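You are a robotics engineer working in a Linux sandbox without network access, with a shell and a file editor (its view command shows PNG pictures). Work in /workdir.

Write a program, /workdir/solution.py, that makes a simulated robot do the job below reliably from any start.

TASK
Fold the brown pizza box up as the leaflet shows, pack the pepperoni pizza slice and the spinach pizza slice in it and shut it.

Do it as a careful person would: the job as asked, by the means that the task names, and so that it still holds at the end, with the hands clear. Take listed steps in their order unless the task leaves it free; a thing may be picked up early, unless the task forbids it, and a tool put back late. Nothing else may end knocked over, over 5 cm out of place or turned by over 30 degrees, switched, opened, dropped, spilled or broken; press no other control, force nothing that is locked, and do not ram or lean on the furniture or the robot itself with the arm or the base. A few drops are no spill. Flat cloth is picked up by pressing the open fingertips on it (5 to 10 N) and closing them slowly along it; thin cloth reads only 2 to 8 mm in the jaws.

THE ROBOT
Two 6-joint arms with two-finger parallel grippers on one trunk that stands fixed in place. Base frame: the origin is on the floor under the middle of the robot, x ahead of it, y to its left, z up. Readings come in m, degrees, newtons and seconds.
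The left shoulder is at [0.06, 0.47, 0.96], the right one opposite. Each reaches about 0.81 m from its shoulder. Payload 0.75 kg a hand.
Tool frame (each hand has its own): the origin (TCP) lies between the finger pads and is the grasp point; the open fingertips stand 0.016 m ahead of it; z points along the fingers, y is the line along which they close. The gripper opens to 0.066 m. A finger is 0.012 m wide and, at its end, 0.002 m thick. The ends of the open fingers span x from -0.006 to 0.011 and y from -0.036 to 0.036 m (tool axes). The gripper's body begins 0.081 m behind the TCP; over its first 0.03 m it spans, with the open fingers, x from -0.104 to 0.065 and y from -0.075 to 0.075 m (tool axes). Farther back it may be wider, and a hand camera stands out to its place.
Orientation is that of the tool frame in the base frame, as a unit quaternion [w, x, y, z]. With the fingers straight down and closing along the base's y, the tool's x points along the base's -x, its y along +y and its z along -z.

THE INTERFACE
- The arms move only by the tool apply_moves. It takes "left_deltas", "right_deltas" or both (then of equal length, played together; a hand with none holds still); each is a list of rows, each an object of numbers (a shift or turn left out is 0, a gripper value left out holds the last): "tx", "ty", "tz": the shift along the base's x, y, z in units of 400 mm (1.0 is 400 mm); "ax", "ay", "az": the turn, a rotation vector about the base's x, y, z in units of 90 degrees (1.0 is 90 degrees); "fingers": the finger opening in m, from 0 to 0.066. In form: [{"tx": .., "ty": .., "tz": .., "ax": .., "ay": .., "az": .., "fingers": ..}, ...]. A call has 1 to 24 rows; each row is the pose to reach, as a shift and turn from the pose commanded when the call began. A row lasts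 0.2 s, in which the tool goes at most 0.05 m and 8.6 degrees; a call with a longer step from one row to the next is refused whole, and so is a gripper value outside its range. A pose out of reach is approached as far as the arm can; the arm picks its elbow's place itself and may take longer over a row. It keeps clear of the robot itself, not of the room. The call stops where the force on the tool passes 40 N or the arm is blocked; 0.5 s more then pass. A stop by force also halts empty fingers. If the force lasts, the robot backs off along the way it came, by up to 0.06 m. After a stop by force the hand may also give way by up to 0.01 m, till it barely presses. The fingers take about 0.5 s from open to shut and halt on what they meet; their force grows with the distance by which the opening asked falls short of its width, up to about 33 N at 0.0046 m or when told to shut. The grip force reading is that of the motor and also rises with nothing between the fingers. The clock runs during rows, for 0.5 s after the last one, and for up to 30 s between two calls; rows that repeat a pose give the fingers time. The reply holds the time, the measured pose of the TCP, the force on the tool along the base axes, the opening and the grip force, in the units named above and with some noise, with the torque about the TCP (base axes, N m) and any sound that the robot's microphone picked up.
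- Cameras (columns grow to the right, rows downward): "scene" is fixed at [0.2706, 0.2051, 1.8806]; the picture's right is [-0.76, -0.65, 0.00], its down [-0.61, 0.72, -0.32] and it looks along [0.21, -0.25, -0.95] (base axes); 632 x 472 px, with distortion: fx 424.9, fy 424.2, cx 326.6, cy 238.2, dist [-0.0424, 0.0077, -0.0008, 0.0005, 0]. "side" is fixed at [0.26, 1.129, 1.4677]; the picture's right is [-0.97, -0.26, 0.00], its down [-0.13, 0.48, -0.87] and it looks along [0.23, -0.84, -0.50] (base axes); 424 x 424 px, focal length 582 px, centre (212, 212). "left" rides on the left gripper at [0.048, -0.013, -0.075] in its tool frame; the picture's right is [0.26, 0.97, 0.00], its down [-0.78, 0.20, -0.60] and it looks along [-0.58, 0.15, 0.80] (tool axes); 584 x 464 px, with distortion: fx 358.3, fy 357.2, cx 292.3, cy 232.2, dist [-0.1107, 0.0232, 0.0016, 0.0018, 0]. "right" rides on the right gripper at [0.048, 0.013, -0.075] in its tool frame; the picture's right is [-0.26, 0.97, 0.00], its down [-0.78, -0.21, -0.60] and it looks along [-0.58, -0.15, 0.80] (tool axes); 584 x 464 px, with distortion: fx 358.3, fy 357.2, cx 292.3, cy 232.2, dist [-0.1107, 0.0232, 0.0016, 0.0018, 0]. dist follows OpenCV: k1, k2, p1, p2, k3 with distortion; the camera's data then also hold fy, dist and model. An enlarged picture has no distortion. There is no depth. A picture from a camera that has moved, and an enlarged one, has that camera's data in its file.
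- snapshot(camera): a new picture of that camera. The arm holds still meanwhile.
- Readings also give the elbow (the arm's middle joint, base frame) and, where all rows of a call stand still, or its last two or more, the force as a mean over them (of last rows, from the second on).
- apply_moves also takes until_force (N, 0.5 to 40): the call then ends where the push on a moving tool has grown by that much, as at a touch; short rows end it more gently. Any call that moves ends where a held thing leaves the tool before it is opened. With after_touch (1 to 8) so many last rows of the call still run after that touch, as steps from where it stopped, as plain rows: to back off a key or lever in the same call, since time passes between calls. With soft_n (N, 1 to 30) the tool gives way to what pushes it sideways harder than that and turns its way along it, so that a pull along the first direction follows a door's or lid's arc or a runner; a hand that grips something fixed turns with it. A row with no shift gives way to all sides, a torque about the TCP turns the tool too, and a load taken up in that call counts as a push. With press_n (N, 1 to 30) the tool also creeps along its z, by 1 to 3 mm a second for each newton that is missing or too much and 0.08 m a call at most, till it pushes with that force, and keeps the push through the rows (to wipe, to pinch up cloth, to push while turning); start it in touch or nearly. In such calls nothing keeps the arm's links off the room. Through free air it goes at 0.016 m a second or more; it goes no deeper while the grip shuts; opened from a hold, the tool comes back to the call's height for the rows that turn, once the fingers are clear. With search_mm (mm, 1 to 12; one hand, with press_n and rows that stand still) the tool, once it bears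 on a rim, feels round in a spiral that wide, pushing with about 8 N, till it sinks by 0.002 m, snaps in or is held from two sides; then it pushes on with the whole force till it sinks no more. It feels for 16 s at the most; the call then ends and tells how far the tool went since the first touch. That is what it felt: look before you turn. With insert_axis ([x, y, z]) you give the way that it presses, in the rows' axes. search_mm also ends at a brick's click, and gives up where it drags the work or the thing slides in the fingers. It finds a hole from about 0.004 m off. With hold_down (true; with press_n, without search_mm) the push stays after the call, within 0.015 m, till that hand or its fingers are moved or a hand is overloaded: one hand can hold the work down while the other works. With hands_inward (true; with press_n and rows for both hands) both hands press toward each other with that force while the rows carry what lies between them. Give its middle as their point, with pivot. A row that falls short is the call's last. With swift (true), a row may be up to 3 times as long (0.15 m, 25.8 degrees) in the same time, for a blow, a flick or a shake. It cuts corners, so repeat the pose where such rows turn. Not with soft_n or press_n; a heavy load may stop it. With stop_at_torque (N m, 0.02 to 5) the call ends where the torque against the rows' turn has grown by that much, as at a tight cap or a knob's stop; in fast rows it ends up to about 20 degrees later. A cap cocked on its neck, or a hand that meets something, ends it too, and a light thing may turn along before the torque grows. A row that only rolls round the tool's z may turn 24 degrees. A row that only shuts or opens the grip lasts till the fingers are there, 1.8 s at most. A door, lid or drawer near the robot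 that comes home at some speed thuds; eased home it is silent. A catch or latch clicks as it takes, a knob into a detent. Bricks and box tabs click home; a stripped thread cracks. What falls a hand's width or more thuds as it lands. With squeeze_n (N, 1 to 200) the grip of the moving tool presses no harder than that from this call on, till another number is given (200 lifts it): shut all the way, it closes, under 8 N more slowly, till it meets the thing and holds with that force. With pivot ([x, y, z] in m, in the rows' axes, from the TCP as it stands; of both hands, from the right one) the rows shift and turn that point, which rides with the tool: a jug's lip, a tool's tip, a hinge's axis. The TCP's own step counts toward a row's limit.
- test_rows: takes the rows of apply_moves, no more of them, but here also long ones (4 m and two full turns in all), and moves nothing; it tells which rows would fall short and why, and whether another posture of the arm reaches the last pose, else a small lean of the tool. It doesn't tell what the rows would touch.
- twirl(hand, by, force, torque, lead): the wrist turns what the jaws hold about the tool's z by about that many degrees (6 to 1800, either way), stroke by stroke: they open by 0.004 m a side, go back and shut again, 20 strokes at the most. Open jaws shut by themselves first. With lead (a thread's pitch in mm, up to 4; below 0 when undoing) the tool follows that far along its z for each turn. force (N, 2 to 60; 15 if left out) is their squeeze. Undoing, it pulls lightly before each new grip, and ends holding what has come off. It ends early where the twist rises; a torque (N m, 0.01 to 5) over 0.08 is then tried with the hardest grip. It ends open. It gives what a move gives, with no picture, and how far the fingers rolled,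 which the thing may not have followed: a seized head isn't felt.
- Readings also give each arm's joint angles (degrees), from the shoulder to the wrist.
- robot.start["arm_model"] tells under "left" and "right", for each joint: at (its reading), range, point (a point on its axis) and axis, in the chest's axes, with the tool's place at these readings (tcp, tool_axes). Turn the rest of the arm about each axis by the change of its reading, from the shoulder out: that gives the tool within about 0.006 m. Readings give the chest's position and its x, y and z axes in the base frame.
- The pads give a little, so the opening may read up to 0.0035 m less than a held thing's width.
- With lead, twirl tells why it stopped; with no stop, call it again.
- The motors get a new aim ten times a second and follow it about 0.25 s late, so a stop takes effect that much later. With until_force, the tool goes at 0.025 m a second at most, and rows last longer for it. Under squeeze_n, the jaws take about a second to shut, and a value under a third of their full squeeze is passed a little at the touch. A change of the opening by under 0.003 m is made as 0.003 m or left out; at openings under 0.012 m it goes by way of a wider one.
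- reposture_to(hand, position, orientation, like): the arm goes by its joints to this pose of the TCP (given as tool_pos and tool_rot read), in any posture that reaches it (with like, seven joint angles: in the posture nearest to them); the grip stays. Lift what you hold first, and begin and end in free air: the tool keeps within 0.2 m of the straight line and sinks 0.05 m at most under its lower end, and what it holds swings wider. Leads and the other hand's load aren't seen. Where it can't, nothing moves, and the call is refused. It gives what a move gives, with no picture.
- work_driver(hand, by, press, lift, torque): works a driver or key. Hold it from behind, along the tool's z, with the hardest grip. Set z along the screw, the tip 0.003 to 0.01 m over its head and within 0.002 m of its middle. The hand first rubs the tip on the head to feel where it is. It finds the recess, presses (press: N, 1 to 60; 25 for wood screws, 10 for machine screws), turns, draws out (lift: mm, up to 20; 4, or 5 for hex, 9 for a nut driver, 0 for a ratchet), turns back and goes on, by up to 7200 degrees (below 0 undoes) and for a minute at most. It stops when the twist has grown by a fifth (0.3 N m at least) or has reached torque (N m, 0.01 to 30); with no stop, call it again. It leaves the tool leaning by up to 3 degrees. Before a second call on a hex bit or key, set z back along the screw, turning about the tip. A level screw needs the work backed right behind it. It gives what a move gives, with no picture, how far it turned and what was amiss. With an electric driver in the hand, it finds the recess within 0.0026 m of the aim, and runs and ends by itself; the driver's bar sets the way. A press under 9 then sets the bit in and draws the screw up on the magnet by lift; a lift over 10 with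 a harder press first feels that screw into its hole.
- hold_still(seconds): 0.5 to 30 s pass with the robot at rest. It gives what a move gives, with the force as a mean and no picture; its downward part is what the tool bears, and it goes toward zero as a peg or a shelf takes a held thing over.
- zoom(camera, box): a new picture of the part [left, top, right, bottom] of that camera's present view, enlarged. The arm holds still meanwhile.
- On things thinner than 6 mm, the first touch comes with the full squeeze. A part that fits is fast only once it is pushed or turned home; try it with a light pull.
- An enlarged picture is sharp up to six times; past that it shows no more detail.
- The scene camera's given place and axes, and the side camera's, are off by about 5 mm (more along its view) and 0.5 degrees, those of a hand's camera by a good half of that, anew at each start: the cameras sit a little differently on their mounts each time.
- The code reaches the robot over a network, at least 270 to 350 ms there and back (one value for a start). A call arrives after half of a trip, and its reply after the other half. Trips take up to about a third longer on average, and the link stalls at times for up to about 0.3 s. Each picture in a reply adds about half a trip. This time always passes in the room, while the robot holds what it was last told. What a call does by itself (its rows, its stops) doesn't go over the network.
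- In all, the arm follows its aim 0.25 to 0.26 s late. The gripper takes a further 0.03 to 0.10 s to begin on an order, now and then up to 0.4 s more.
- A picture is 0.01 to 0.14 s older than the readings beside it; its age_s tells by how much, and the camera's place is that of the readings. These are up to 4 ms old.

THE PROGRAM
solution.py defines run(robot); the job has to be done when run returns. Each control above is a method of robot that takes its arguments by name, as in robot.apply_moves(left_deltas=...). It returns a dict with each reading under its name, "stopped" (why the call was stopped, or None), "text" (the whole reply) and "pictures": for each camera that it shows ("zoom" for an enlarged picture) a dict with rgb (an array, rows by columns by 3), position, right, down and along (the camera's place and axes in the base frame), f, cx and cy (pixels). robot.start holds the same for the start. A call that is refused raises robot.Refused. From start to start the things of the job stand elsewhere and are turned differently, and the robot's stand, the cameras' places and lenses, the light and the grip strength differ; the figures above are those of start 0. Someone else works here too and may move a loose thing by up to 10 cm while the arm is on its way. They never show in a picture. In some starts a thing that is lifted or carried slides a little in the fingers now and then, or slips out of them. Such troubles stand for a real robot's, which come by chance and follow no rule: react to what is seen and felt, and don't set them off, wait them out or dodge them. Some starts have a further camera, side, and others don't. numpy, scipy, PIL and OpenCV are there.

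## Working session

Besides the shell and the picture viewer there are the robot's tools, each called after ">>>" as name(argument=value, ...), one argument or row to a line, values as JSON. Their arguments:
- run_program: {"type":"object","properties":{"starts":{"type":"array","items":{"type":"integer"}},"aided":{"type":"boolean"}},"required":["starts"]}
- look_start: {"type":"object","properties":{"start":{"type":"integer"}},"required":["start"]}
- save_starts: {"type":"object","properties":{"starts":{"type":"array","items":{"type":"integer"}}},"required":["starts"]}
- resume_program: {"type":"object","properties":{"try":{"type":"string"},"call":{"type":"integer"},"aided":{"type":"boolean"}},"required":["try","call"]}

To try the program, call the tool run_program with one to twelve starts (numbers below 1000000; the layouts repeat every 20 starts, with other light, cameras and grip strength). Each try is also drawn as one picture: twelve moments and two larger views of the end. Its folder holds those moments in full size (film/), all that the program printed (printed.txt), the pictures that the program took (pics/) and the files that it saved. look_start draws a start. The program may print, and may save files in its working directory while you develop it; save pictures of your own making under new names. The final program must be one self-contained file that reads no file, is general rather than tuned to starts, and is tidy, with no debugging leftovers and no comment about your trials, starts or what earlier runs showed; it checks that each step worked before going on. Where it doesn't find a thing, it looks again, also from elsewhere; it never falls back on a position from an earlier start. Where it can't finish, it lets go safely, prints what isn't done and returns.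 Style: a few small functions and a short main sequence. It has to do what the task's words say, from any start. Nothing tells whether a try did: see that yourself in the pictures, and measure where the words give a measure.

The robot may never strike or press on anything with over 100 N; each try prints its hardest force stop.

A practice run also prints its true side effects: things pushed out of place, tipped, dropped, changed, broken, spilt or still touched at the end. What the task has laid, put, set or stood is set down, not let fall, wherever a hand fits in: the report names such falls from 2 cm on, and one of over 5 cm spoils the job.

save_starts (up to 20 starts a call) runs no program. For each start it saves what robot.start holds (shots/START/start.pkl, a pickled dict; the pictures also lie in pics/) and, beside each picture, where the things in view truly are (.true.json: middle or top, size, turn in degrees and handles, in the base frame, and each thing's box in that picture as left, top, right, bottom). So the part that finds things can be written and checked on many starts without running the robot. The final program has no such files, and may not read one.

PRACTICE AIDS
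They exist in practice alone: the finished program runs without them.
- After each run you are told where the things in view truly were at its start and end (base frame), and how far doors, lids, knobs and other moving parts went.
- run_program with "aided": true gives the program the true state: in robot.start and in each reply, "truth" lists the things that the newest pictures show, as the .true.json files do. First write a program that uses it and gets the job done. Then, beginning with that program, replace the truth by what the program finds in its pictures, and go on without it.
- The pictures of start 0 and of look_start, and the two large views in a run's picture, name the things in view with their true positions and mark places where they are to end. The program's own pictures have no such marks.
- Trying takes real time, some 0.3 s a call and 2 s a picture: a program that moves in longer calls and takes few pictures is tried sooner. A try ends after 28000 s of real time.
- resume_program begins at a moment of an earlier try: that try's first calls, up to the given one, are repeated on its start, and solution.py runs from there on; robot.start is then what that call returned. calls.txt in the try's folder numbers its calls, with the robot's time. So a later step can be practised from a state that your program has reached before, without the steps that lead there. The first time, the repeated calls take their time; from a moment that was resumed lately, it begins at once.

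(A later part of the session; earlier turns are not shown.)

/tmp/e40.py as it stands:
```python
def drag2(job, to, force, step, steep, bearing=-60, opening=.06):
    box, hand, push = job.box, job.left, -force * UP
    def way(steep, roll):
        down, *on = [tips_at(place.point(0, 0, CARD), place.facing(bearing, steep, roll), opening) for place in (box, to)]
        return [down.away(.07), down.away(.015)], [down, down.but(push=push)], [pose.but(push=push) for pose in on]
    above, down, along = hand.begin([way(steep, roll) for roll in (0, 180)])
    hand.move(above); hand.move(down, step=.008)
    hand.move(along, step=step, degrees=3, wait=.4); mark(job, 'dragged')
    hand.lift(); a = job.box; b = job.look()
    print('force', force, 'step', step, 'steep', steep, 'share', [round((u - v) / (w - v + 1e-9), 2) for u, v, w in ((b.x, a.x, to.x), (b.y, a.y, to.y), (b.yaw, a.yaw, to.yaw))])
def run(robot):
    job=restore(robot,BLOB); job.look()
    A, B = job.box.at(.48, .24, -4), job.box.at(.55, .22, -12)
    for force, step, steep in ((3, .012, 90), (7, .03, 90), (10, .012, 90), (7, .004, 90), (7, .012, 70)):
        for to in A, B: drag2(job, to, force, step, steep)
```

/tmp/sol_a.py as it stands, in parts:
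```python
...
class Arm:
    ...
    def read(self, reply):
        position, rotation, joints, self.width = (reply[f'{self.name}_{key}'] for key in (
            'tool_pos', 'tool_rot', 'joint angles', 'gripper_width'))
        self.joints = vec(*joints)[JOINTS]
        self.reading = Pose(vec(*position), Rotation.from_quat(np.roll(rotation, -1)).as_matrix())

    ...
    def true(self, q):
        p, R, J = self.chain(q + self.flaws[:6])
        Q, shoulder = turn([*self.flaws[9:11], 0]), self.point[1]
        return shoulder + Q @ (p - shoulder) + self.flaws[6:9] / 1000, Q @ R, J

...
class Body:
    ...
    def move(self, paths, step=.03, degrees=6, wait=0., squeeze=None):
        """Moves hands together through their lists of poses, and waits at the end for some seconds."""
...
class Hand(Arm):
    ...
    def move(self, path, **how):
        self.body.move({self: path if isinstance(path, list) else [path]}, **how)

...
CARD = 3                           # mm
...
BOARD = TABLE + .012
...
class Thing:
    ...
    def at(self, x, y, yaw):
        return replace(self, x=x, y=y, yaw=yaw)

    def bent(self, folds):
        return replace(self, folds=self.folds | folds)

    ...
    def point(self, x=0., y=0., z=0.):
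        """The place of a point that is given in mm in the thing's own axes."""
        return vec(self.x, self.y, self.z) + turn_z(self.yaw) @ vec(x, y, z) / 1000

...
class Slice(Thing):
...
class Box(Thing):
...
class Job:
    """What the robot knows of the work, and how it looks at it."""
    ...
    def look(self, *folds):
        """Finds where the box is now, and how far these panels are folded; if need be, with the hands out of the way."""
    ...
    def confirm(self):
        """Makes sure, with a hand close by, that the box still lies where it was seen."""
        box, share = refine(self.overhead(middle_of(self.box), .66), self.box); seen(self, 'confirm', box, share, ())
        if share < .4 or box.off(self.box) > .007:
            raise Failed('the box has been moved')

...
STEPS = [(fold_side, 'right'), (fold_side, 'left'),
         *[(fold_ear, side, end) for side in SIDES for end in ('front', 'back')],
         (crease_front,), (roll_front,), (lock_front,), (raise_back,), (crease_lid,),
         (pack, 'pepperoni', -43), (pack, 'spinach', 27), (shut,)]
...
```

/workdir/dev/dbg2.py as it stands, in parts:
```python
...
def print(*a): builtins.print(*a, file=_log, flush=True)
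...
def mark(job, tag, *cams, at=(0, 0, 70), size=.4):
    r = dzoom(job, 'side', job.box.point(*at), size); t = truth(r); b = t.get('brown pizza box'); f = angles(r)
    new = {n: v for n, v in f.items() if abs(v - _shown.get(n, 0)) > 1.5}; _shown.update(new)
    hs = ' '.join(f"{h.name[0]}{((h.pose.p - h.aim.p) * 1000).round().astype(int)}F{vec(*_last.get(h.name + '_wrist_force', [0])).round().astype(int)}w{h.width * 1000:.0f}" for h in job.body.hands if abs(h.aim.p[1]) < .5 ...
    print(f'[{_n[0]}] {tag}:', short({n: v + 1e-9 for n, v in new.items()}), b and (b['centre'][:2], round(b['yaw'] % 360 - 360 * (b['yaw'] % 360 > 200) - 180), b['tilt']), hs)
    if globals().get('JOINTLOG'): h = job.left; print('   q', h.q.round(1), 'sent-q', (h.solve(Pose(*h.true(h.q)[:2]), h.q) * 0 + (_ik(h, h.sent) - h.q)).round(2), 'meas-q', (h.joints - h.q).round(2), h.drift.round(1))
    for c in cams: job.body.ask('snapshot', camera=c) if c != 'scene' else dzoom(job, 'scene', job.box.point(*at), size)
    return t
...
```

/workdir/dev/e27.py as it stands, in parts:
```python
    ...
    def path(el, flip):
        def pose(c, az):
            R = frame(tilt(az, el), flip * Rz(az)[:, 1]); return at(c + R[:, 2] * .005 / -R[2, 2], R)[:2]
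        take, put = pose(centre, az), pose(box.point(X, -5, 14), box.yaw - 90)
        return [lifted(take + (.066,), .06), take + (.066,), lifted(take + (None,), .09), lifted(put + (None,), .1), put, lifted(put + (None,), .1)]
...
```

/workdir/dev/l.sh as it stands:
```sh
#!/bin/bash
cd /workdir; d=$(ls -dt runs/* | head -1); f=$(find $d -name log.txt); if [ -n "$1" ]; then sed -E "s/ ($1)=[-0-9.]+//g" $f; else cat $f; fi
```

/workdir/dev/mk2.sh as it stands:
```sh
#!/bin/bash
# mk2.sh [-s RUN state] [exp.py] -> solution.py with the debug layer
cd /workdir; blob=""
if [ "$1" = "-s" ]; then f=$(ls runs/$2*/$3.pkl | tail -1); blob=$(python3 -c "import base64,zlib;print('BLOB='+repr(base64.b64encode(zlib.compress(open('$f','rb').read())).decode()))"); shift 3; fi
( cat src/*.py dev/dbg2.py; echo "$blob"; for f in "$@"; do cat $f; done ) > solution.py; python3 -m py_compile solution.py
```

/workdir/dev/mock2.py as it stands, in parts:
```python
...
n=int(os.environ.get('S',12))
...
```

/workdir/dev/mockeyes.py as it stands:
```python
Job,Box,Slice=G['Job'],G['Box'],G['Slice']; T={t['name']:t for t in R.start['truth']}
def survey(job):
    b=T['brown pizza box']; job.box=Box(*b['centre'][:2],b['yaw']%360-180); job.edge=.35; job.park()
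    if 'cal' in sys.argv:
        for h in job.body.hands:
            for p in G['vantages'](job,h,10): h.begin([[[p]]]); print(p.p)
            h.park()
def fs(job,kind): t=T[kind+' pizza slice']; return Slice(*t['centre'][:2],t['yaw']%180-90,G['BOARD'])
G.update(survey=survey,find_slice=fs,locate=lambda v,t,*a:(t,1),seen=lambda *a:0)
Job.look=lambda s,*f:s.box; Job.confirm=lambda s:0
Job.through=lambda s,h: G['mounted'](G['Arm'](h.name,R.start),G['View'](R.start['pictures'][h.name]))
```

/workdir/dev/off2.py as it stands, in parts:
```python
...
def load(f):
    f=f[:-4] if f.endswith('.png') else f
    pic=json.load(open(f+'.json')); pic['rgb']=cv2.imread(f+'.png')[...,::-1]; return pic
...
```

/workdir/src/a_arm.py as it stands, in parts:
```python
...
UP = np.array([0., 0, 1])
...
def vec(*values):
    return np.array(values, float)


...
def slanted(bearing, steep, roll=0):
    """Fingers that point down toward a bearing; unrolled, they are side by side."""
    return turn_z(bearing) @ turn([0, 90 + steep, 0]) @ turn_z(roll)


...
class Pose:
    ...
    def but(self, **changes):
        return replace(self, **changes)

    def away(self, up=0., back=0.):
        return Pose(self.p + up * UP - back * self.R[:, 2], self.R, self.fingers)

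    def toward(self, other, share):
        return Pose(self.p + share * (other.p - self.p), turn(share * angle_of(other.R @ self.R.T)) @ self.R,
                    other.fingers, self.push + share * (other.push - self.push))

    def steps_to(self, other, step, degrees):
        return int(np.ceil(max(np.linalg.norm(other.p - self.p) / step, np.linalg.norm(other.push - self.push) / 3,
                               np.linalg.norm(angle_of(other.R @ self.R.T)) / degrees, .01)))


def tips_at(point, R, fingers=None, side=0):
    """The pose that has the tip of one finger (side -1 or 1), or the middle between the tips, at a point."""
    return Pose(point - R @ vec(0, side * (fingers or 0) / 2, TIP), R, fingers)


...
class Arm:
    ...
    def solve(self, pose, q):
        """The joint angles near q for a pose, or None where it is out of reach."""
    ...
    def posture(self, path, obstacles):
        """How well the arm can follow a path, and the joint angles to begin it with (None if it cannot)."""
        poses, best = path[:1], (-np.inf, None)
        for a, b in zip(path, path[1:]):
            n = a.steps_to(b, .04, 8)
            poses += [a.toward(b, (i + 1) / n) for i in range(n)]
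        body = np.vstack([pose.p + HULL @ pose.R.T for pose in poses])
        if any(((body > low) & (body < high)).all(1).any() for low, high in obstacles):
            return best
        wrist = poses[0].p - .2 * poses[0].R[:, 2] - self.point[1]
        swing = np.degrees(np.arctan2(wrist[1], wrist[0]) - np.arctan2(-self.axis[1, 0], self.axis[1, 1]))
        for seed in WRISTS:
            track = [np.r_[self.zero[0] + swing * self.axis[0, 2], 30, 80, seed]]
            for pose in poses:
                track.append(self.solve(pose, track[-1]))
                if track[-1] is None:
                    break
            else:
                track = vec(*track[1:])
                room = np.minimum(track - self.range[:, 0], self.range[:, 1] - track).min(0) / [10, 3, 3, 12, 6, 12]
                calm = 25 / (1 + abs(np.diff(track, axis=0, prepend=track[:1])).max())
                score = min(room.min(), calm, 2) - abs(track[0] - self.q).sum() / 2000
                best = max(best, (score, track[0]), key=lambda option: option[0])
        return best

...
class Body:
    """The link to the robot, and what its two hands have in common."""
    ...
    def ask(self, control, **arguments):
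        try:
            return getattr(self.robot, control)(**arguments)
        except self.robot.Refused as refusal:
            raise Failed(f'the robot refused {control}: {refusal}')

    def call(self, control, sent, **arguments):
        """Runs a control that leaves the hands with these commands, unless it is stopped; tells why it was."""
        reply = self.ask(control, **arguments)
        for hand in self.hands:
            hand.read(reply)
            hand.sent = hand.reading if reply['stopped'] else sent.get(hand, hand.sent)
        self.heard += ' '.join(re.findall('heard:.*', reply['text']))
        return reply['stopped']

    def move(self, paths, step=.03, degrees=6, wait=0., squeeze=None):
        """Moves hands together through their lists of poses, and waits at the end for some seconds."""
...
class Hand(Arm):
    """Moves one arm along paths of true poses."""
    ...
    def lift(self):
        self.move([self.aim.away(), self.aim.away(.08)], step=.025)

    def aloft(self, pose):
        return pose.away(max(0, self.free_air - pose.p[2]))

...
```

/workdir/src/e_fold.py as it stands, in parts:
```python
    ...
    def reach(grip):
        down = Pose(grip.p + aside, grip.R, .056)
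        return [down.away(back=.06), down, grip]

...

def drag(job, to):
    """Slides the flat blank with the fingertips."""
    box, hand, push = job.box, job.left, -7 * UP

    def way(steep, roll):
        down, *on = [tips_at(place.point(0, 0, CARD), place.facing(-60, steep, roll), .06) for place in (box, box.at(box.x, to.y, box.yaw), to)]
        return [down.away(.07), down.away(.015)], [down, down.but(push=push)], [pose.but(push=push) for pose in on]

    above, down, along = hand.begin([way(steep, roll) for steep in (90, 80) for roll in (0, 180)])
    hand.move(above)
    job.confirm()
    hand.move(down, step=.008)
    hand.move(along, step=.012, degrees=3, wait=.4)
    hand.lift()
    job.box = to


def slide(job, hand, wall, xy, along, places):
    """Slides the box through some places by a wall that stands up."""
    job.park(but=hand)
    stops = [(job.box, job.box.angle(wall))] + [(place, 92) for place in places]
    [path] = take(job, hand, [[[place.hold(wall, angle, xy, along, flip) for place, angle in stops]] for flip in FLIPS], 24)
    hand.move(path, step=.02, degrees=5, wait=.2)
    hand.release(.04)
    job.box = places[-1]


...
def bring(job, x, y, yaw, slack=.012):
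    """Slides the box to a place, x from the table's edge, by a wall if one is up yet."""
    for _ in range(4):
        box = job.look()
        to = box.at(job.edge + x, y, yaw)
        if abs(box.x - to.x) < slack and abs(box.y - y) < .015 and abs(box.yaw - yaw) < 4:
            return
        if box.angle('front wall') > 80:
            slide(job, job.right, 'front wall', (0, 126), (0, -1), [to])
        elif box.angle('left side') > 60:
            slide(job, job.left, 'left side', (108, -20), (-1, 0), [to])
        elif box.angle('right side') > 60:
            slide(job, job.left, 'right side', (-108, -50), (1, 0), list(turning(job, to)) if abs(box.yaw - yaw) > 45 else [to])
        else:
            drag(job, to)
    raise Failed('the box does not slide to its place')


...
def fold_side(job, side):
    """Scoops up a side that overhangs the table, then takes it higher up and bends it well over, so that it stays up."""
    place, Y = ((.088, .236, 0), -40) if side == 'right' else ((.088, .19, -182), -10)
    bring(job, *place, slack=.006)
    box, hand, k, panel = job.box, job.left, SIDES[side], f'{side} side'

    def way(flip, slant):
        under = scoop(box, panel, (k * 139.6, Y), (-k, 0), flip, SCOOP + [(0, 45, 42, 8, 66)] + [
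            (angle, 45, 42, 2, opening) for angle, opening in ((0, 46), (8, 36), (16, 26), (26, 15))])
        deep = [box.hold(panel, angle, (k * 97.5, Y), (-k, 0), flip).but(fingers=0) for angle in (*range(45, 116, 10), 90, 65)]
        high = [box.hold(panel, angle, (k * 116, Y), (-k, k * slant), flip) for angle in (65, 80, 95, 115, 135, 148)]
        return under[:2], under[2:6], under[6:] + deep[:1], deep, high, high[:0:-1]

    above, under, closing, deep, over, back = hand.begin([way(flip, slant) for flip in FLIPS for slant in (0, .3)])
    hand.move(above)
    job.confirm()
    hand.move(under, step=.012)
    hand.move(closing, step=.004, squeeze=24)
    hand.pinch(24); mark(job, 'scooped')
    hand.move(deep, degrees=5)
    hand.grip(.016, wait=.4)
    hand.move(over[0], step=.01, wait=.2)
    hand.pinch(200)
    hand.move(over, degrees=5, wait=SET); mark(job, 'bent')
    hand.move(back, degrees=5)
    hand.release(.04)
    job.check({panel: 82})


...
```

```bash
cd /workdir && sed -n 114,125p runs/069_start0/calls.txt | tr '\n' ';'; python3 - <<'E'
s=open('/tmp/e40.py').read()
s=s[:s.index('    for force, step')]+"""    for force, step, steep, opening in ((10, .012, 90, .06), (13, .012, 90, .06), (10, .012, 90, 0.), (10, .004, 90, 0.), (7, .012, 90, 0.)):
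        drag2(job, A, force, step, steep, opening=opening); drag2(job, B, 5, .012, steep, opening=opening)
"""
s=s.replace("round((u - v) / (w - v + 1e-9), 2)","f'{(u - v) * m:.0f}/{(w - v) * m:.0f}'").replace("for u, v, w in ((b.x, a.x, to.x), (b.y, a.y, to.y), (b.yaw, a.yaw, to.yaw))","for u, v, w, m in ((b.x, a.x, to.x, 1e3), (b.y, a.y, to.y, 1e3), (b.yaw, a.yaw, to.yaw, 1))").replace("hand.move(down, step=.008)","hand.move(down, step=.008); mark(job, 'down')")
open('/tmp/e40.py','w').write(s)
E
dev/mk2.sh -s 068_start1 s0 /tmp/e40.py
```

```text
114 215.1 s apply_moves;115 215.5 s zoom;116 221.4 s apply_moves;117 222.9 s apply_moves;118 225.4 s apply_moves;119 226.8 s apply_moves;120 229.3 s apply_moves;121 234.9 s apply_moves;122 239.0 s apply_moves;123 239.3 s zoom;124 243.8 s apply_moves;125 245.8 s apply_moves;
```

>>> resume_program(
  try="068_start1",
  call=83,
)

```text
start 1: the program ran to its end; ended at 292 s after 90 calls; force stops 0; side effects: none; picture: runs/071_start1/film.png
truly, at the start (base frame, m): brown pizza box middle [0.552, 0.247, 0.741], turned 168.0 degrees; pepperoni pizza slice middle [0.433, -0.236, 0.763], turned -91.0 degrees; brown pizza box inside top [0.552, 0.246, 0.743], turned 168.0 degrees; spinach pizza slice middle [0.568, -0.247, 0.763], turned -98.0 degrees; brown pizza box lid flap middle [0.481, -0.092, 0.741], turned to 0.0 degrees (shut 90.0, open 0.0); brown pizza box right lid wing middle [0.399, 0.035, 0.741], turned to 0.0 degrees (shut 90.0, open 0.0); serving board middle [0.501, -0.242, 0.746], turned -94.0 degrees; brown pizza box right side middle [0.439, 0.271, 0.741], turned to 0.0 degrees (shut 90.0, open 0.0); brown pizza box right back ear middle [0.414, 0.154, 0.741], turned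 to 0.0 degrees (shut 90.0, open 0.0); brown pizza box lid middle [0.504, 0.016, 0.741], turned to 0.0 degrees (shut 90.0, open 0.0); brown pizza box right front ear middle [0.464, 0.391, 0.741], turned to -0.0 degrees (shut 90.0, open 0.0); brown pizza box back wall middle [0.527, 0.129, 0.741], turned to -0.0 degrees (shut 90.0, open 0.0); brown pizza box left lid wing middle [0.606, -0.009, 0.741], turned to 0.0 degrees (shut 90.0, open 0.0); brown pizza box front wall middle [0.577, 0.366, 0.741], turned to -0.0 degrees (shut 90.0, open 0.0); brown pizza box wall top middle [0.583, 0.392, 0.741], turned to -0.0 degrees (shut 90.0, open 0.0); brown pizza box inner wall middle [0.588, 0.419, 0.741], turned to 0.0 degrees (shut 90.0, open 0.0)
truly, at the end (base frame, m): brown pizza box middle [0.544, 0.217, 0.741], turned 171.0 degrees; pepperoni pizza slice middle [0.433, -0.236, 0.763], turned -91.0 degrees; brown pizza box inside top [0.544, 0.215, 0.743], turned 171.0 degrees; spinach pizza slice middle [0.568, -0.247, 0.763], turned -98.0 degrees; brown pizza box left side middle [0.659, 0.2, 0.742], turned to 0.3 degrees (shut 90.0, open 0.0); brown pizza box front wall middle [0.562, 0.336, 0.742], turned to 0.0 degrees (shut 90.0, open 0.0); brown pizza box back wall middle [0.526, 0.098, 0.742], turned to 0.0 degrees (shut 90.0, open 0.0); brown pizza box right side middle [0.43, 0.234, 0.742], turned to 0.3 degrees (shut 90.0, open 0.0); brown pizza box wall top middle [0.566, 0.363, 0.742], turned to 0.0 degrees (shut 90.0, open 0.0); brown pizza box left front ear middle [0.677, 0.321, 0.742], turned to 0.2 degrees (shut 90.0, open 0.0); brown pizza box left back ear middle [0.64, 0.081, 0.742], turned to 0.3 degrees (shut 90.0, open 0.0); brown pizza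 box inner wall middle [0.57, 0.39, 0.742], turned to 0.0 degrees (shut 90.0, open 0.0); brown pizza box right front ear middle [0.448, 0.355, 0.742], turned to 0.0 degrees (shut 90.0, open 0.0); brown pizza box right back ear middle [0.412, 0.115, 0.742], turned to 0.3 degrees (shut 90.0, open 0.0); brown pizza box lid middle [0.509, -0.017, 0.742], turned to -0.0 degrees (shut 90.0, open 0.0); brown pizza box left lid wing middle [0.613, -0.036, 0.742], turned to 0.1 degrees (shut 90.0, open 0.0)
truly, parts that move: brown pizza box lid flap turns from 90 (shut) to 0 (open) degrees: 0 at the start, 0 to 0 on the way, 0 at the end; brown pizza box right lid wing turns from 90 (shut) to 0 (open) degrees: 0 at the start, 0 to 0.2 on the way, 0.2 at the end; brown pizza box right side turns from 90 (shut) to 0 (open) degrees: 0 at the start, 0 to 0.3 on the way, 0.3 at the end; brown pizza box right back ear turns from 90 (shut) to 0 (open) degrees: 0 at the start, 0 to 0.3 on the way, 0.3 at the end; brown pizza box lid turns from 90 (shut) to 0 (open) degrees: 0 at the start, -0.1 to 0 on the way, -0 at the end; brown pizza box right front ear turns from 90 (shut) to 0 (open) degrees: -0 at the start, -0 to -0 on the way, 0 at the end; brown pizza box back wall turns from 90 (shut) to 0 (open) degrees: -0 at the start, -0 to 0.1 on the way, 0 at the end; brown pizza box left lid wing turns from 90 (shut) to 0 (open) degrees: 0 at the start, 0 to 0.1 on the way, 0.1 at the end
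```

```bash
cd /workdir && dev/l.sh | cut -c1-300 | grep -v -E 'look|confirm|TEXT'; echo; sed -n 114,125p runs/068_start0/calls.txt | tr '\n' ';'; cat runs/068_start0/printed.txt | head
```

```text
[5] down:  None l[-2 -1 -2]F[-1  0 16]w60
[7] dragged:  None l[ 2  8 -2]F[13 -4  4]w59
force 10 step 0.012 steep 90 share ['-48/-70', '-2/-10', '5/8']
[14] down:  None l[-1  2 -2]F[-4  1 10]w60
[16] dragged:  None l[ 0  5 -3]F[-15   8   8]w60
force 5 step 0.012 steep 90 share ['38/49', '-19/-28', '-3/-5']
[23] down:  None l[-1  1 -3]F[ 6 -3 21]w60
[25] dragged:  None l[ 1  5 -2]F[13 -5  6]w59
force 13 step 0.012 steep 90 share ['-44/-59', '13/11', '5/6']
[32] down:  None l[-1  2 -2]F[ 2  0 12]w60
[34] dragged:  None l[-2  2 -3]F[-16   7   9]w59
force 5 step 0.012 steep 90 share ['42/55', '-19/-22', '-4/-6']
[41] down:  None l[-2  0 -3]F[-6  4 16]w0
[43] dragged:  None l[ 0  3 -2]F[13 -6  3]w0
force 10 step 0.012 steep 90 share ['-43/-57', '15/17', '5/6']
[50] down:  None l[-1  1 -3]F[ 5 -4 11]w0
[52] dragged:  None l[-4  0 -3]F[-16   6   9]w0
force 5 step 0.012 steep 90 share ['43/56', '-16/-19', '-4/-7']
[59] down:  None l[-2  0 -3]F[-6  3 16]w0
[61] dragged:  None l[ 1  2 -2]F[13 -6  4]w0
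force 10 step 0.004 steep 90 share ['-44/-57', '16/18', '4/5']
[68] down:  None l[-2  2 -3]F[-1  0 13]w0
[70] dragged:  None l[-5  0 -3]F[-16   7   8]w0
force 5 step 0.012 steep 90 share ['44/57', '-16/-19', '-4/-7']
[77] down:  None l[-1  1 -3]F[ 7 -4 14]w0
[79] dragged:  None l[-1  2 -2]F[12 -6  1]w0
force 7 step 0.012 steep 90 share ['-37/-57', '13/18', '4/5']
[86] down:  None l[-2  1 -2]F[-2  1 10]w0
[88] dragged:  None l[-4 -1 -3]F[-16   7   9]w0
force 5 step 0.012 steep 90 share ['42/50', '-15/-15', '-3/-7']

114 215.8 s apply_moves;115 216.1 s zoom;116 222.0 s apply_moves;117 224.2 s apply_moves;118 226.6 s apply_moves;119 228.4 s apply_moves;120 230.9 s apply_moves;121 232.7 s apply_moves;122 236.8 s apply_moves;123 237.1 s zoom;124 238.5 s apply_moves;125 240.2 s apply_moves;
```

```bash
cd /workdir && cat > solution.py <<'E'
def run(robot):
    open('log.txt','w').write(robot.start['text'][:2500] + '\n' + str(robot.start['stopped']))
E
```

```text
(no output)
```

>>> resume_program(
  try="068_start0",
  call=121,
)

```text
start 0: the program ran to its end; ended at 233 s after 0 calls; force stops 0; side effects: pizza box right side is still touched; picture: runs/072_start0/film.png
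truly, at the start (base frame, m): brown pizza box middle [0.493, 0.231, 0.741], turned 177.0 degrees; pepperoni pizza slice middle [0.587, -0.312, 0.763], turned -53.0 degrees; brown pizza box inside top [0.493, 0.229, 0.743], turned 177.0 degrees; spinach pizza slice middle [0.699, -0.235, 0.763], turned -60.0 degrees; brown pizza box right back ear middle [0.371, 0.118, 0.741], turned to 0.0 degrees (shut 90.0, open 0.0); brown pizza box right lid wing middle [0.373, -0.002, 0.741], turned to 0.0 degrees (shut 90.0, open 0.0); brown pizza box right side middle [0.378, 0.238, 0.741], turned to 0.0 degrees (shut 90.0, open 0.0); brown pizza box back wall middle [0.486, 0.11, 0.741], turned to -0.0 degrees (shut 90.0, open 0.0); brown pizza box lid middle [0.479, -0.005, 0.741], turned to 0.0 degrees (shut 90.0, open 0.0); brown pizza box right front ear middle [0.385, 0.36, 0.741], turned to -0.0 degrees (shut 90.0, open 0.0); brown pizza box lid flap middle [0.472, -0.116, 0.741], turned to 0.0 degrees (shut 90.0, open 0.0)
truly, at the end (base frame, m): brown pizza box middle [0.446, 0.241, 0.742], turned -179.0 degrees; pepperoni pizza slice middle [0.587, -0.312, 0.763], turned -53.0 degrees; brown pizza box inside top [0.446, 0.239, 0.743], turned -179.0 degrees; spinach pizza slice middle [0.699, -0.235, 0.763], turned -60.0 degrees; brown pizza box right side middle [0.345, 0.24, 0.764], turned to 67.4 degrees (shut 90.0, open 0.0); brown pizza box right back ear middle [0.346, 0.119, 0.764], turned to 0.2 degrees (shut 90.0, open 0.0); brown pizza box back wall middle [0.447, 0.12, 0.742], turned to -0.1 degrees (shut 90.0, open 0.0); brown pizza box right front ear middle [0.343, 0.362, 0.764], turned to 0.0 degrees (shut 90.0, open 0.0); brown pizza box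 front wall middle [0.444, 0.362, 0.742], turned to 0.1 degrees (shut 90.0, open 0.0); brown pizza box right lid wing middle [0.343, 0.0, 0.742], turned to 0.1 degrees (shut 90.0, open 0.0); brown pizza box wall top middle [0.444, 0.389, 0.742], turned to 0.0 degrees (shut 90.0, open 0.0); brown pizza box lid middle [0.448, 0.005, 0.742], turned to 0.0 degrees (shut 90.0, open 0.0); brown pizza box left side middle [0.561, 0.242, 0.742], turned to 1.2 degrees (shut 90.0, open 0.0); brown pizza box left back ear middle [0.562, 0.122, 0.742], turned to 0.3 degrees (shut 90.0, open 0.0); brown pizza box inner wall middle [0.443, 0.416, 0.742], turned to 0.0 degrees (shut 90.0, open 0.0); brown pizza box left front ear middle [0.56, 0.365, 0.742], turned to 0.2 degrees (shut 90.0, open 0.0)
truly, parts that move: brown pizza box right back ear turns from 90 (shut) to 0 (open) degrees: 0 at the start, 0 to 0.2 on the way, 0.2 at the end; brown pizza box right lid wing turns from 90 (shut) to 0 (open) degrees: 0 at the start, 0 to 0.1 on the way, 0.1 at the end; brown pizza box right side turns from 90 (shut) to 0 (open) degrees: 0 at the start, 0 to 91.1 on the way, 67.4 at the end; brown pizza box back wall turns from 90 (shut) to 0 (open) degrees: -0 at the start, -0.3 to 0.4 on the way, -0.1 at the end; brown pizza box lid turns from 90 (shut) to 0 (open) degrees: 0 at the start, -0.2 to 0.2 on the way, 0 at the end; brown pizza box right front ear turns from 90 (shut) to 0 (open) degrees: -0 at the start, -0 to -0 on the way, 0 at the end; brown pizza box lid flap turns from 90 (shut) to 0 (open) degrees: 0 at the start, 0 to 0 on the way, 0 at the end; brown pizza box inner wall turns from 90 (shut) to 0 (open) degrees: 0 at the start, 0 to 0 on the way, 0 at the end
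```

```bash
cd /workdir && dev/l.sh | cut -c1-600
```

```text
t: 232.7
left_tool_pos: [0.3464, 0.2115, 0.7829]
left_tool_rot: [0.234, 0.697, 0.677, 0.037]
left_wrist_force: [-0.7, 1.9, 1.3]
left_wrist_torque: [0.34, -0.22, 0.07]
left_gripper_width: 0.0017
left_grip_force: 32.9
left_joint angles: [43.7, 18.8, 0.0, 133.1, -75.0, 3.3, 26.2]
left_elbow: [0.1709, 0.3639, 1.2249]
left hand out of reach, approached as far as the arm can: row 3 (row 3: the arm can't take that pose from this posture; short by 0.006 m and 8.0 degrees)
right_tool_pos: [0.2789, -0.6397, 1.0259]
right_tool_rot: [-0.005, 0.0, 1.0, 0.004]
right_wrist_force: [-0.7, 0.7, -0.3]
right_wrist_torque: [-0.13, -0.06, 0.01]
right_gripper_width: 0.0659
right_grip_force: 0.1
right_joint angles: [-37.7, -14.5, 0.0, 112.1, -0.1, 83.2, -37.8]
right_elbow: [0.046, -0.459, 1.265]
left joints allow a turn about the tool's z of: [210.0, -170.0]
chest position: [0.0001, -0.0, 0.9598]
chest axes: [[1.0, 0.0, 0.0], [0.0, 1.0, 0.0], [0.0, 0.0, 1.0]]
None
```

```bash
cd /workdir && cat dev/mock2.py; cat dev/an19.py | head -40; python3 - <<'E'
import json,glob
for s in range(20):
    f=glob.glob(f'shots/{s}/pics/*scene*.true.json')
    if not f: continue
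    d=json.load(open(f[0])); d=d if isinstance(d,list) else d.get('things',d)
    o={t['name']:t for t in d}
    b=o.get('brown pizza box'); 
    print(s, b and (b.get('centre') or b.get('middle'))[:2], b and round(b['yaw']%360-180), [(n[:3],(t.get('centre'))[:2],round(t['yaw']%180-90)) for n,t in o.items() if 'slice' in n])
E
```

```text
#!/usr/bin/env python3
"""kinematic dry run of solution.py"""
import os,sys,pickle,builtins,json,time,numpy as np
os.chdir('/tmp'); G={'__name__':'sol'}; import types; M=types.ModuleType('sol'); sys.modules['sol']=M; G=M.__dict__
exec(compile(open('/workdir/solution.py').read(),'/workdir/solution.py','exec'),G)
G['print']=builtins.print; G['MOCK']=True
for n in ('mark','true_look','save'): G[n]=lambda *a,**k: {}
Body,Hand,Arm,Pose=G['Body'],G['Hand'],G['Arm'],G['Pose']
from scipy.spatial.transform import Rotation
SPH=np.array([(0,y,-.096,.025) for y in(-.06,-.02,.02,.06)]+[(-.045,0,-.096,.03),(-.08,0,-.096,.03),(.048,0,-.085,.03),(0,0,-.14,.04),(0,0,-.2,.04),(0,0,-.05,.03),(0,0,-.01,.015)])
last={}; seen=set(); N=[0,0]
def call(s,name,sent,**k):
    N[0]+=1
    for h in s.hands:
        h.sent=sent.get(h,h.sent)
        if name=='reposture_to' and k['hand']==h.name:
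            h.joints=np.delete(k['like'],2); h.reading=Pose(*h.chain(h.joints)[:2]); last[h.name]=h.reading.p+SPH[:,:3]@h.reading.R.T
        if h.name+'_deltas' in k:
            N[1]+=len(k[h.name+'_deltas']); h.joints=h.q; h.reading=Pose(*h.chain(h.q)[:2]); h.width=max(h.aim.fingers,.002) if h.aim.fingers or not 3<k.get('squeeze_n',0)<6 else .05
    s.heard+='heard: click, click'
Body.call=call
cmd=Arm.command
def command(s,pose):
    last[s.name]=pose.p+SPH[:,:3]@pose.R.T
    if len(last)==2:
        d=(np.linalg.norm(last['left'][:,None]-last['right'],axis=2)-SPH[:,3]-SPH[:,3,None]).min()
        if d<.03 and (k:=('h',round(d*100))) not in seen: seen.add(k); print('NEAR HAND',s.name,pose.p,round(d*1000))
    return cmd(s,pose)
Arm.command=command
post=Arm.posture; begin=Hand.begin; S=[]
def posture(s,*a): r=post(s,*a); S.append(round(float(r[0]),1)); return r
def beg(s,ways):
    S.clear()
    try: return begin(s,ways)
    finally:
        if max(S)<1 or 'v' in sys.argv: print('posture',sys._getframe(1).f_code.co_name,sys._getframe(2).f_code.co_name,s.name,S,s.q.round())
Arm.posture=posture; Hand.begin=beg
n=int(os.environ.get('S',12))
class R: Refused=KeyError; start=pickle.load(open(f'/workdir/shots/{n}/start.pkl','rb'))|{'truth':json.load(open(f'/workdir/shots/{n}/pics/000_scene.true.json'))['things']}
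if os.path.exists('/workdir/dev/mockeyes.py'): exec(open('/workdir/dev/mockeyes.py').read())
t0=time.time(); G['run'](R); print('mock ok',N,round(time.time()-t0),'s')
# posture scores of the closing steps over the box's place
import sys,types,pickle,builtins,numpy as np,os
os.chdir('/tmp'); M=types.ModuleType('sol'); sys.modules['sol']=M; G=M.__dict__
for f in sorted(os.listdir('/workdir/src')):
    if f.endswith('.py'): exec(compile(open('/workdir/src/'+f).read(),f,'exec'),G)
globals().update({k:v for k,v in G.items() if not k.startswith('__')})
G['mark']=G['seen']=G['bring']=lambda *a,**k: None; G['locate']=lambda v,t,*a:(t,1)
class R: Refused=KeyError; start=pickle.load(open('/workdir/shots/12/start.pkl','rb'))
S=[]
def begin(s,ways):
    ps=[s.posture(sum(way,[s.aloft(way[0][0])]),s.body.obstacles) for way in ways]
    (sc,q),way=max(zip(ps,ways),key=lambda o:o[0][0]); S.append(f'{s.name[0]}{sc:.1f}')
    if q is not None: s.q=q
    return way
def move(s,paths,**k):
    for h,p in paths.items(): h.aim=p[-1]
Hand.begin=begin; Body.move=move; Body.follow=lambda s,p,f: move(s,p); Hand.pinch=lambda s,q: 0
def scores(f,box,**air):
    job=types.SimpleNamespace(body=Body(R),box=box,edge=.35,confirm=lambda:0,park=lambda but=0:0,through=lambda h:0); job.look=lambda *a:job.box; job.left,job.right=job.body.hands; S.clear()
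    for n,v in air.items(): getattr(job,n).free_air=v
    f(job); return ' '.join(S)
0 [0.493, 0.231] -3 [('pep', [0.587, -0.312], 37), ('spi', [0.699, -0.235], 30)]
1 [0.552, 0.247] -12 [('pep', [0.433, -0.236], -1), ('spi', [0.568, -0.247], -8)]
2 [0.478, 0.195] 3 [('pep', [0.517, -0.273], -14), ('spi', [0.647, -0.313], -21)]
3 [0.549, 0.26] -13 [('pep', [0.574, -0.25], 19), ('spi', [0.705, -0.212], 12)]
4 [0.495, 0.246] -24 [('pep', [0.515, -0.286], 18), ('spi', [0.646, -0.25], 11)]
5 [0.49, 0.255] -22 [('pep', [0.535, -0.265], -11), ('spi', [0.667, -0.298], -18)]
6 [0.486, 0.247] -8 [('pep', [0.487, -0.31], 22), ('spi', [0.616, -0.266], 15)]
7 [0.487, 0.234] -10 [('pep', [0.524, -0.237], -4), ('spi', [0.658, -0.254], -11)]
8 [0.479, 0.232] 5 [('pep', [0.567, -0.254], 1), ('spi', [0.703, -0.257], -6)]
9 [0.478, 0.203] 6 [('pep', [0.599, -0.297], 14), ('spi', [0.732, -0.271], 7)]
10 [0.495, 0.232] -22 [('pep', [0.478, -0.234], -26), ('spi', [0.597, -0.301], -33)]
11 [0.488, 0.227] -9 [('pep', [0.572, -0.321], 26), ('spi', [0.697, -0.267], 19)]
12 [0.466, 0.235] 1 [('pep', [0.537, -0.281], 10), ('spi', [0.672, -0.264], 3)]
13 [0.491, 0.182] -1 [('pep', [0.527, -0.287], -1), ('spi', [0.663, -0.296], -8)]
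14 [0.538, 0.237] -12 [('pep', [0.478, -0.302], 16), ('spi', [0.611, -0.272], 9)]
15 [0.477, 0.23] -11 [('pep', [0.5, -0.28], -14), ('spi', [0.63, -0.319], -21)]
16 [0.515, 0.257] -28 [('pep', [0.454, -0.224], -16), ('spi', [0.583, -0.268], -23)]
17 [0.48, 0.178] -11 [('pep', [0.544, -0.265], 9), ('spi', [0.679, -0.251], 2)]
18 [0.499, 0.248] -2 [('pep', [0.527, -0.322], 16), ('spi', [0.659, -0.292], 9)]
19 [0.475, 0.14] -2 [('pep', [0.524, -0.323], 29), ('spi', [0.645, -0.263], 22)]
```

```bash
cd /workdir && python3 - <<'E'
s=open('src/e_fold.py').read()
a=s.index('def drag(job, to):'); b=s.index('def slide(')
s=s[:a]+'''def drag(job, to):
    """Slides one end of the flat blank to its place with the shut fingers, which slip by a quarter of their way."""
    box, hand, push = job.box, job.left, -8 * UP
    start, end = max(((box.point(0, Y, CARD), to.point(0, Y, CARD)) for Y in (120, -240)), key=lambda ends: np.linalg.norm(ends[1] - ends[0]))

    def way(R):
        down, on = (tips_at(start + share * (end - start), R, 0.) for share in (-1 / 6, 7 / 6))
        return [down.away(.07), down.away(.015)], [down, down.but(push=push)], [on.but(push=push)]

    above, down, along = hand.begin([way(slanted(bearing, steep, roll)) for bearing, steep in ((0, 90), (-50, 75), (-50, 60)) for roll in (0, 180)])
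    hand.move(above)
    job.confirm()
    hand.move(down, step=.008)
    hand.move(along, step=.01, wait=.4)
    hand.lift()
    job.box = box.at(*(box.point() + (end - start) / 2)[:2], (box.yaw + to.yaw) / 2)


'''+s[b:]
s=s.replace("    for _ in range(4):\n        box = job.look()\n        to =","    for _ in range(8):\n        box = job.look()\n        to =")
open('src/e_fold.py','w').write(s)
s=open('src/a_arm.py').read()
s=s.replace("""        reply = self.ask(control, **arguments)
        for hand in self.hands:
            hand.read(reply)
            hand.sent = hand.reading if reply['stopped'] else sent.get(hand, hand.sent)
        self.heard += ' '.join(re.findall('heard:.*', reply['text']))
        return reply['stopped']
""","""        reply = self.ask(control, **arguments)
        stop = reply['stopped'] or ' '.join(re.findall('.*out of reach.*', reply['text']))
        for hand in self.hands:
            hand.read(reply)
            hand.sent = hand.reading if stop else sent.get(hand, hand.sent)
        self.heard += ' '.join(re.findall('heard:.*', reply['text']))
        return stop
""")
open('src/a_arm.py','w').write(s)
E
cat > dev/mc.py <<'E'
# Monte Carlo of posture scores: python3 dev/mc.py N [step numbers]
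import sys,types,pickle,builtins,numpy as np,os,collections
os.chdir('/tmp'); M=types.ModuleType('sol'); sys.modules['sol']=M; G=M.__dict__
for f in sorted(os.listdir('/workdir/src')):
    if f.endswith('.py'): exec(compile(open('/workdir/src/'+f).read(),f,'exec'),G)
globals().update({k:v for k,v in G.items() if not k.startswith('__')})
rng=np.random.default_rng(int(os.environ.get('SEED',0)))
G['mark']=G['seen']=lambda *a,**k: None; G['locate']=lambda v,t,*a:(t,1)
_bring=G['bring']; depth=[0]
def bring(job,x,y,yaw,slack=.012):
    _bring(job,x,y,yaw,slack); job.box=job.box.at(job.box.x+rng.uniform(-1,1)*min(slack,.008),job.box.y+rng.uniform(-.008,.008),job.box.yaw+rng.uniform(-3,3))
G['bring']=bring
_drag=G['drag']
def drag(job,to):
    b=job.box; _drag(job,to); job.box=to if depth[0]%2 else b.at(*((b.point()+to.point())/2)[:2],(b.yaw+to.yaw)/2); depth[0]+=1
G['drag']=drag
G['find_slice']=lambda job,kind: Slice(rng.uniform(.43,.6)+(kind=='spinach')*.135,rng.uniform(-.33,-.21),rng.uniform(-35,40),BOARD)
S=collections.OrderedDict(); cur=['']; cnt=[0]
def begin(s,ways):
    ps=[s.posture(sum(way,[s.aloft(way[0][0])]),s.body.obstacles) for way in ways]
    i=int(np.argmax([p[0] for p in ps])); sc,q=ps[i]; way=ways[i]; f=sys._getframe(1).f_code.co_name; q5=np.nan
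    if q is not None:
        s.q=q; path=sum(way,[s.aloft(way[0][0])]); qq=q; T=[]
        for a,b in zip(path,path[1:]):
            n=a.steps_to(b,.02,4)
            for k in range(n):
                r=s.solve(a.toward(b,(k+1)/n),qq)
                if r is not None: qq=r; T.append(qq)
        T=np.array(T or [q]); q5=abs(T[:,4]).min(); room=np.minimum(T-s.range[:,0],s.range[:,1]-T).min(0)
    else: room=np.zeros(6)
    if f!='park': cnt[0]+=f not in('drag','slide','take'); S.setdefault((cur[0],cnt[0],f,sys._getframe(2).f_code.co_name,s.name),[]).append((sc,q5,i,room))
    return way
def move(s,paths,**k):
    for h,p in paths.items(): h.aim=p[-1]; h.width=.002 if not k.get('squeeze')==4 else .046
Hand.begin=begin; Body.move=move; Body.follow=lambda s,p,f: move(s,p); Hand.pinch=lambda s,q: 0
if os.path.exists('/workdir/dev/mcx.py'): exec(open('/workdir/dev/mcx.py').read())
N=int(sys.argv[1]); only=[int(a) for a in sys.argv[2:]]
for n in range(N):
    class R: Refused=KeyError; start=pickle.load(open(f'/workdir/shots/{n%20}/start.pkl','rb'))
    job=Job(R); job.edge=.35+rng.uniform(-.004,.004); job.body.heard='click click'
    job.confirm=lambda *a:0; job.park=lambda but=0:0; job.through=lambda h:0; job.look=lambda *a,**k:job.box
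    def check(folds): job.box=job.box.bent(folds)
    job.check=check
    for h in job.body.hands: h.flaws=rng.normal(size=17)*vec(.7,.5,.5,2.2,1.7,2,5,5,2,.3,.3,0,0,0,0,0,0)
    job.box=Box(rng.uniform(.47,.55),rng.uniform(.14,.26),rng.uniform(-28,6)); depth[0]=0
    for i,(step,*d) in enumerate(STEPS):
        if only and i>max(only): break
        cur[0]=i; cnt[0]=0
        if only and i not in only: Hand.begin=lambda s,ways: ways[0]
        else: Hand.begin=begin
        step(job,*d)
for k,v in S.items():
    sc=np.array([x[0] for x in v]); q5=np.array([x[1] for x in v]); room=np.array([x[3] for x in v]).min(0)
    print(*k,f'score min {sc.min():.1f} med {np.median(sc):.1f} none {np.isinf(sc).sum()} q5 min {np.nanmin(q5):.0f} med {np.nanmedian(q5):.0f}',dict(collections.Counter(x[2] for x in v)),room.round().astype(int))
E
time python3 dev/mc.py 12
```

```text
0 0 drag drag left score min -inf med 2.0 none 1 q5 min 17 med 24 {4: 3, 2: 8, 3: 2, 0: 11} [0 0 0 0 0 0]
0 1 fold_side <module> left score min 0.2 med 0.7 none 0 q5 min 5 med 24 {0: 11, 1: 1} [107   1  44  63  12 100]
1 0 take slide left score min 1.9 med 1.9 none 0 q5 min 32 med 35 {1: 12} [124  23  55 161  65  26]
1 1 fold_side <module> left score min -0.1 med 0.4 none 0 q5 min 0 med 20 {0: 7, 1: 5} [108   0  41   3   0  59]
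2 0 take slide left score min 2.0 med 2.0 none 0 q5 min 30 med 33 {0: 12} [127  45  52 161  75 123]
2 1 press fold_ear right score min 1.8 med 1.9 none 0 q5 min 37 med 40 {0: 12} [131   8  54 122  74 149]
2 1 take fold_ear left score min 2.0 med 2.0 none 0 q5 min 39 med 42 {0: 12} [113  35  63 168  62  41]
3 1 press fold_ear right score min 2.0 med 2.0 none 0 q5 min 35 med 41 {0: 12} [130   7  49 122  71 147]
3 1 take fold_ear left score min 1.9 med 1.9 none 0 q5 min 23 med 27 {1: 12} [134  52  32 168  74  51]
4 1 press fold_ear right score min 2.0 med 2.0 none 0 q5 min 24 med 30 {0: 12} [123  18  74 106  84 149]
4 1 take fold_ear left score min -inf med 1.9 none 1 q5 min 56 med 62 {0: 12} [0 0 0 0 0 0]
5 1 press fold_ear right score min 2.0 med 2.0 none 0 q5 min 26 med 30 {0: 12} [123  19  77 108  83 150]
5 1 take fold_ear left score min 1.8 med 1.8 none 0 q5 min 47 med 49 {1: 12} [149  32  72 171  56  70]
6 0 take slide left score min 1.9 med 1.9 none 0 q5 min 25 med 28 {0: 12} [120  35  45 157  74 126]
6 1 press hold_base left score min 1.9 med 1.9 none 0 q5 min 36 med 40 {0: 12} [135  31  79 146  68  63]
6 2 crease_front <module> right score min -inf med 0.5 none 1 q5 min 14 med 17 {0: 12} [0 0 0 0 0 0]
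7 1 press hold_base left score min 2.0 med 2.0 none 0 q5 min 36 med 40 {0: 12} [136  30  77 146  68  64]
7 2 roll_front <module> right score min 2.0 med 2.0 none 0 q5 min 23 med 26 {1: 12} [118  10  44 130  53 108]
8 1 press lock_front right score min 1.9 med 1.9 none 0 q5 min 72 med 74 {0: 12} [119  12  33 169  37 142]
9 0 take slide right score min 1.6 med 2.0 none 0 q5 min 68 med 70 {1: 12} [118   8  37 168  41  47]
9 1 press hold_ridge right score min 1.8 med 1.8 none 0 q5 min 36 med 41 {0: 12} [128  24  68 138  75  51]
9 2 raise_back <module> left score min 1.2 med 1.3 none 0 q5 min 34 med 37 {0: 12} [116  43  29  93  54  95]
10 0 take crease left score min 1.3 med 1.9 none 0 q5 min 29 med 43 {1: 33, 3: 3} [117  27  28 109  10  45]
11 0 take slide right score min -inf med 1.9 none 1 q5 min 71 med 74 {0: 12} [0 0 0 0 0 0]
11 1 pack <module> right score min 0.4 med 1.7 none 0 q5 min 5 med 19 {2: 12} [109   3  34  92  63  80]
12 1 pack <module> right score min -inf med 1.9 none 1 q5 min 11 med 26 {4: 3, 2: 8, 0: 1} [0 0 0 0 0 0]
13 1 press hold_ridge right score min 1.9 med 1.9 none 0 q5 min 58 med 62 {0: 12} [136  14  43 137  43  70]
13 2 shut <module> left score min 1.7 med 1.9 none 0 q5 min 42 med 51 {0: 12} [143   7  28  60  52 103]
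13 3 shut <module> right score min -inf med 1.6 none 1 q5 min 27 med 30 {1: 11, 0: 1} [0 0 0 0 0 0]
13 4 shut <module> left score min 0.8 med 1.1 none 0 q5 min 13 med 21 {0: 12} [132  43  41  53  84  27]
5 0 take slide left score min 1.6 med 1.9 none 0 q5 min 23 med 26 {1: 4} [125  49  43 161  78  21]
real	3m29.303s
user	3m28.984s
sys	0m0.264s
```

```bash
cd /workdir && python3 - <<'E'
s=open('dev/mc.py').read()
s=s.replace("    if f!='park':","""    if sc<float(os.environ.get('LOW',0)) and f!='park':
        free=[round(s.posture(sum(way,[s.aloft(way[0][0])]),[])[0],1) for way in ways]
        print('LOW',n,cur[0],f,s.name,[round(float(p[0]),1) for p in ps],'free',list(map(float,free)),f'box {job.box.x:.3f} {job.box.y:.3f} {job.box.yaw:.0f}',way[0][0].p.round(3),s.flaws[:9].round(1),room.round(),q5)
    if f!='park':""")
open('dev/mc.py','w').write(s)
s=open('src/a_arm.py').read()
s=s.replace("""                calm = 25 / (1 + abs(np.diff(track, axis=0, prepend=track[:1])).max())
                score = min(room.min(), calm, 2) - abs(track[0] - self.q).sum() / 2000
""","""                calm = 25 / (1 + abs(np.diff(track, axis=0, prepend=track[:1])).max())
                score = min(room.min(), calm, abs(track[:, 4]).min() / 8 - 1, 2) - abs(track[0] - self.q).sum() / 2000
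""")
open('src/a_arm.py','w').write(s)
s=open('src/e_fold.py').read()
s=s.replace("((.088, .236, 0), -40) if side == 'right' else ((.088, .19, -182), -10)","((.088, .236, 0), -25) if side == 'right' else ((.088, .19, -182), -25)").replace("for slant in (0, .3)","for slant in (0, .12)")
open('src/e_fold.py','w').write(s)
E
(LOW=.3 python3 dev/mc.py 12 0 1 4 6 > /tmp/a.txt &  LOW=.3 python3 dev/mc.py 12 11 12 13 > /tmp/b.txt; wait); cat /tmp/a.txt /tmp/b.txt; python3 - <<'E'
import pickle
for s in (0,1,5,12):
    m=pickle.load(open(f'/workdir/shots/{s}/start.pkl','rb')); print(m['arm_model']['left']['range'], m['chest position'])
E
```

```text
LOW 2 6 crease_front right [0.1, -inf] free [0.1, -inf] box 0.389 0.085 -191 [ 0.299 -0.097  0.831] [ 0.7  0.   1.   0.4 -1.1 -0.8 -5.5 -6.4  1.3] [117.   0.  28.  77.  23. 105.] 15.135776309559043
[[-175.0, 175.0], [-104.0, 70.0], [0.0, 0.0], [2.0, 178.0], [-175.0, 175.0], [-105.0, 126.0], [-175.0, 175.0]] [0.0001, -0.0, 0.9598]
[[-175.0, 175.0], [-104.0, 70.0], [0.0, 0.0], [2.0, 178.0], [-175.0, 175.0], [-105.0, 126.0], [-175.0, 175.0]] [-0.0001, -0.0, 0.9599]
[[-175.0, 175.0], [-104.0, 70.0], [0.0, 0.0], [2.0, 178.0], [-175.0, 175.0], [-105.0, 126.0], [-175.0, 175.0]] [0.0001, 0.0, 0.9599]
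[[-175.0, 175.0], [-104.0, 70.0], [0.0, 0.0], [2.0, 178.0], [-175.0, 175.0], [-105.0, 126.0], [-175.0, 175.0]] [0.0001, -0.0002, 0.9601]Traceback (most recent call last):
  File "/workdir/dev/mc.py", line 54, in <module>
    step(job,*d)
    ~~~~^^^^^^^^
  File "f_shut.py", line 39, in pack
  File "/workdir/dev/mc.py", line 11, in bring
    _bring(job,x,y,yaw,slack); job.box=job.box.at(job.box.x+rng.uniform(-1,1)*min(slack,.008),job.box.y+rng.uniform(-.008,.008),job.box.yaw+rng.uniform(-3,3))
    ~~~~~~^^^^^^^^^^^^^^^^^^^
  File "e_fold.py", line 81, in bring
  File "e_fold.py", line 58, in slide
  File "e_fold.py", line 28, in take
  File "/workdir/dev/mc.py", line 33, in begin
    print('LOW',n,cur[0],f,s.name,[round(float(p[0]),1) for p in ps],'free',list(map(float,free)),f'box {job.box.x:.3f} {job.box.y:.3f} {job.box.yaw:.0f}',way[0][0].p.round(3),s.flaws[:9].round(1),room.round(),q5)
                ^
UnboundLocalError: cannot access local variable 'n' where it is not associated with a value
Traceback (most recent call last):
  File "/workdir/dev/mc.py", line 54, in <module>
    step(job,*d)
    ~~~~^^^^^^^^
  File "e_fold.py", line 105, in fold_side
  File "/workdir/dev/mc.py", line 11, in bring
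    _bring(job,x,y,yaw,slack); job.box=job.box.at(job.box.x+rng.uniform(-1,1)*min(slack,.008),job.box.y+rng.uniform(-.008,.008),job.box.yaw+rng.uniform(-3,3))
    ~~~~~~^^^^^^^^^^^^^^^^^^^
  File "e_fold.py", line 87, in bring
  File "/workdir/dev/mc.py", line 15, in drag
    b=job.box; _drag(job,to); job.box=to if depth[0]%2 else b.at(*((b.point()+to.point())/2)[:2],(b.yaw+to.yaw)/2); depth[0]+=1
               ~~~~~^^^^^^^^
  File "e_fold.py", line 45, in drag
  File "/workdir/dev/mc.py", line 33, in begin
    print('LOW',n,cur[0],f,s.name,[round(float(p[0]),1) for p in ps],'free',list(map(float,free)),f'box {job.box.x:.3f} {job.box.y:.3f} {job.box.yaw:.0f}',way[0][0].p.round(3),s.flaws[:9].round(1),room.round(),q5)
                ^
UnboundLocalError: cannot access local variable 'n' where it is not associated with a value
```

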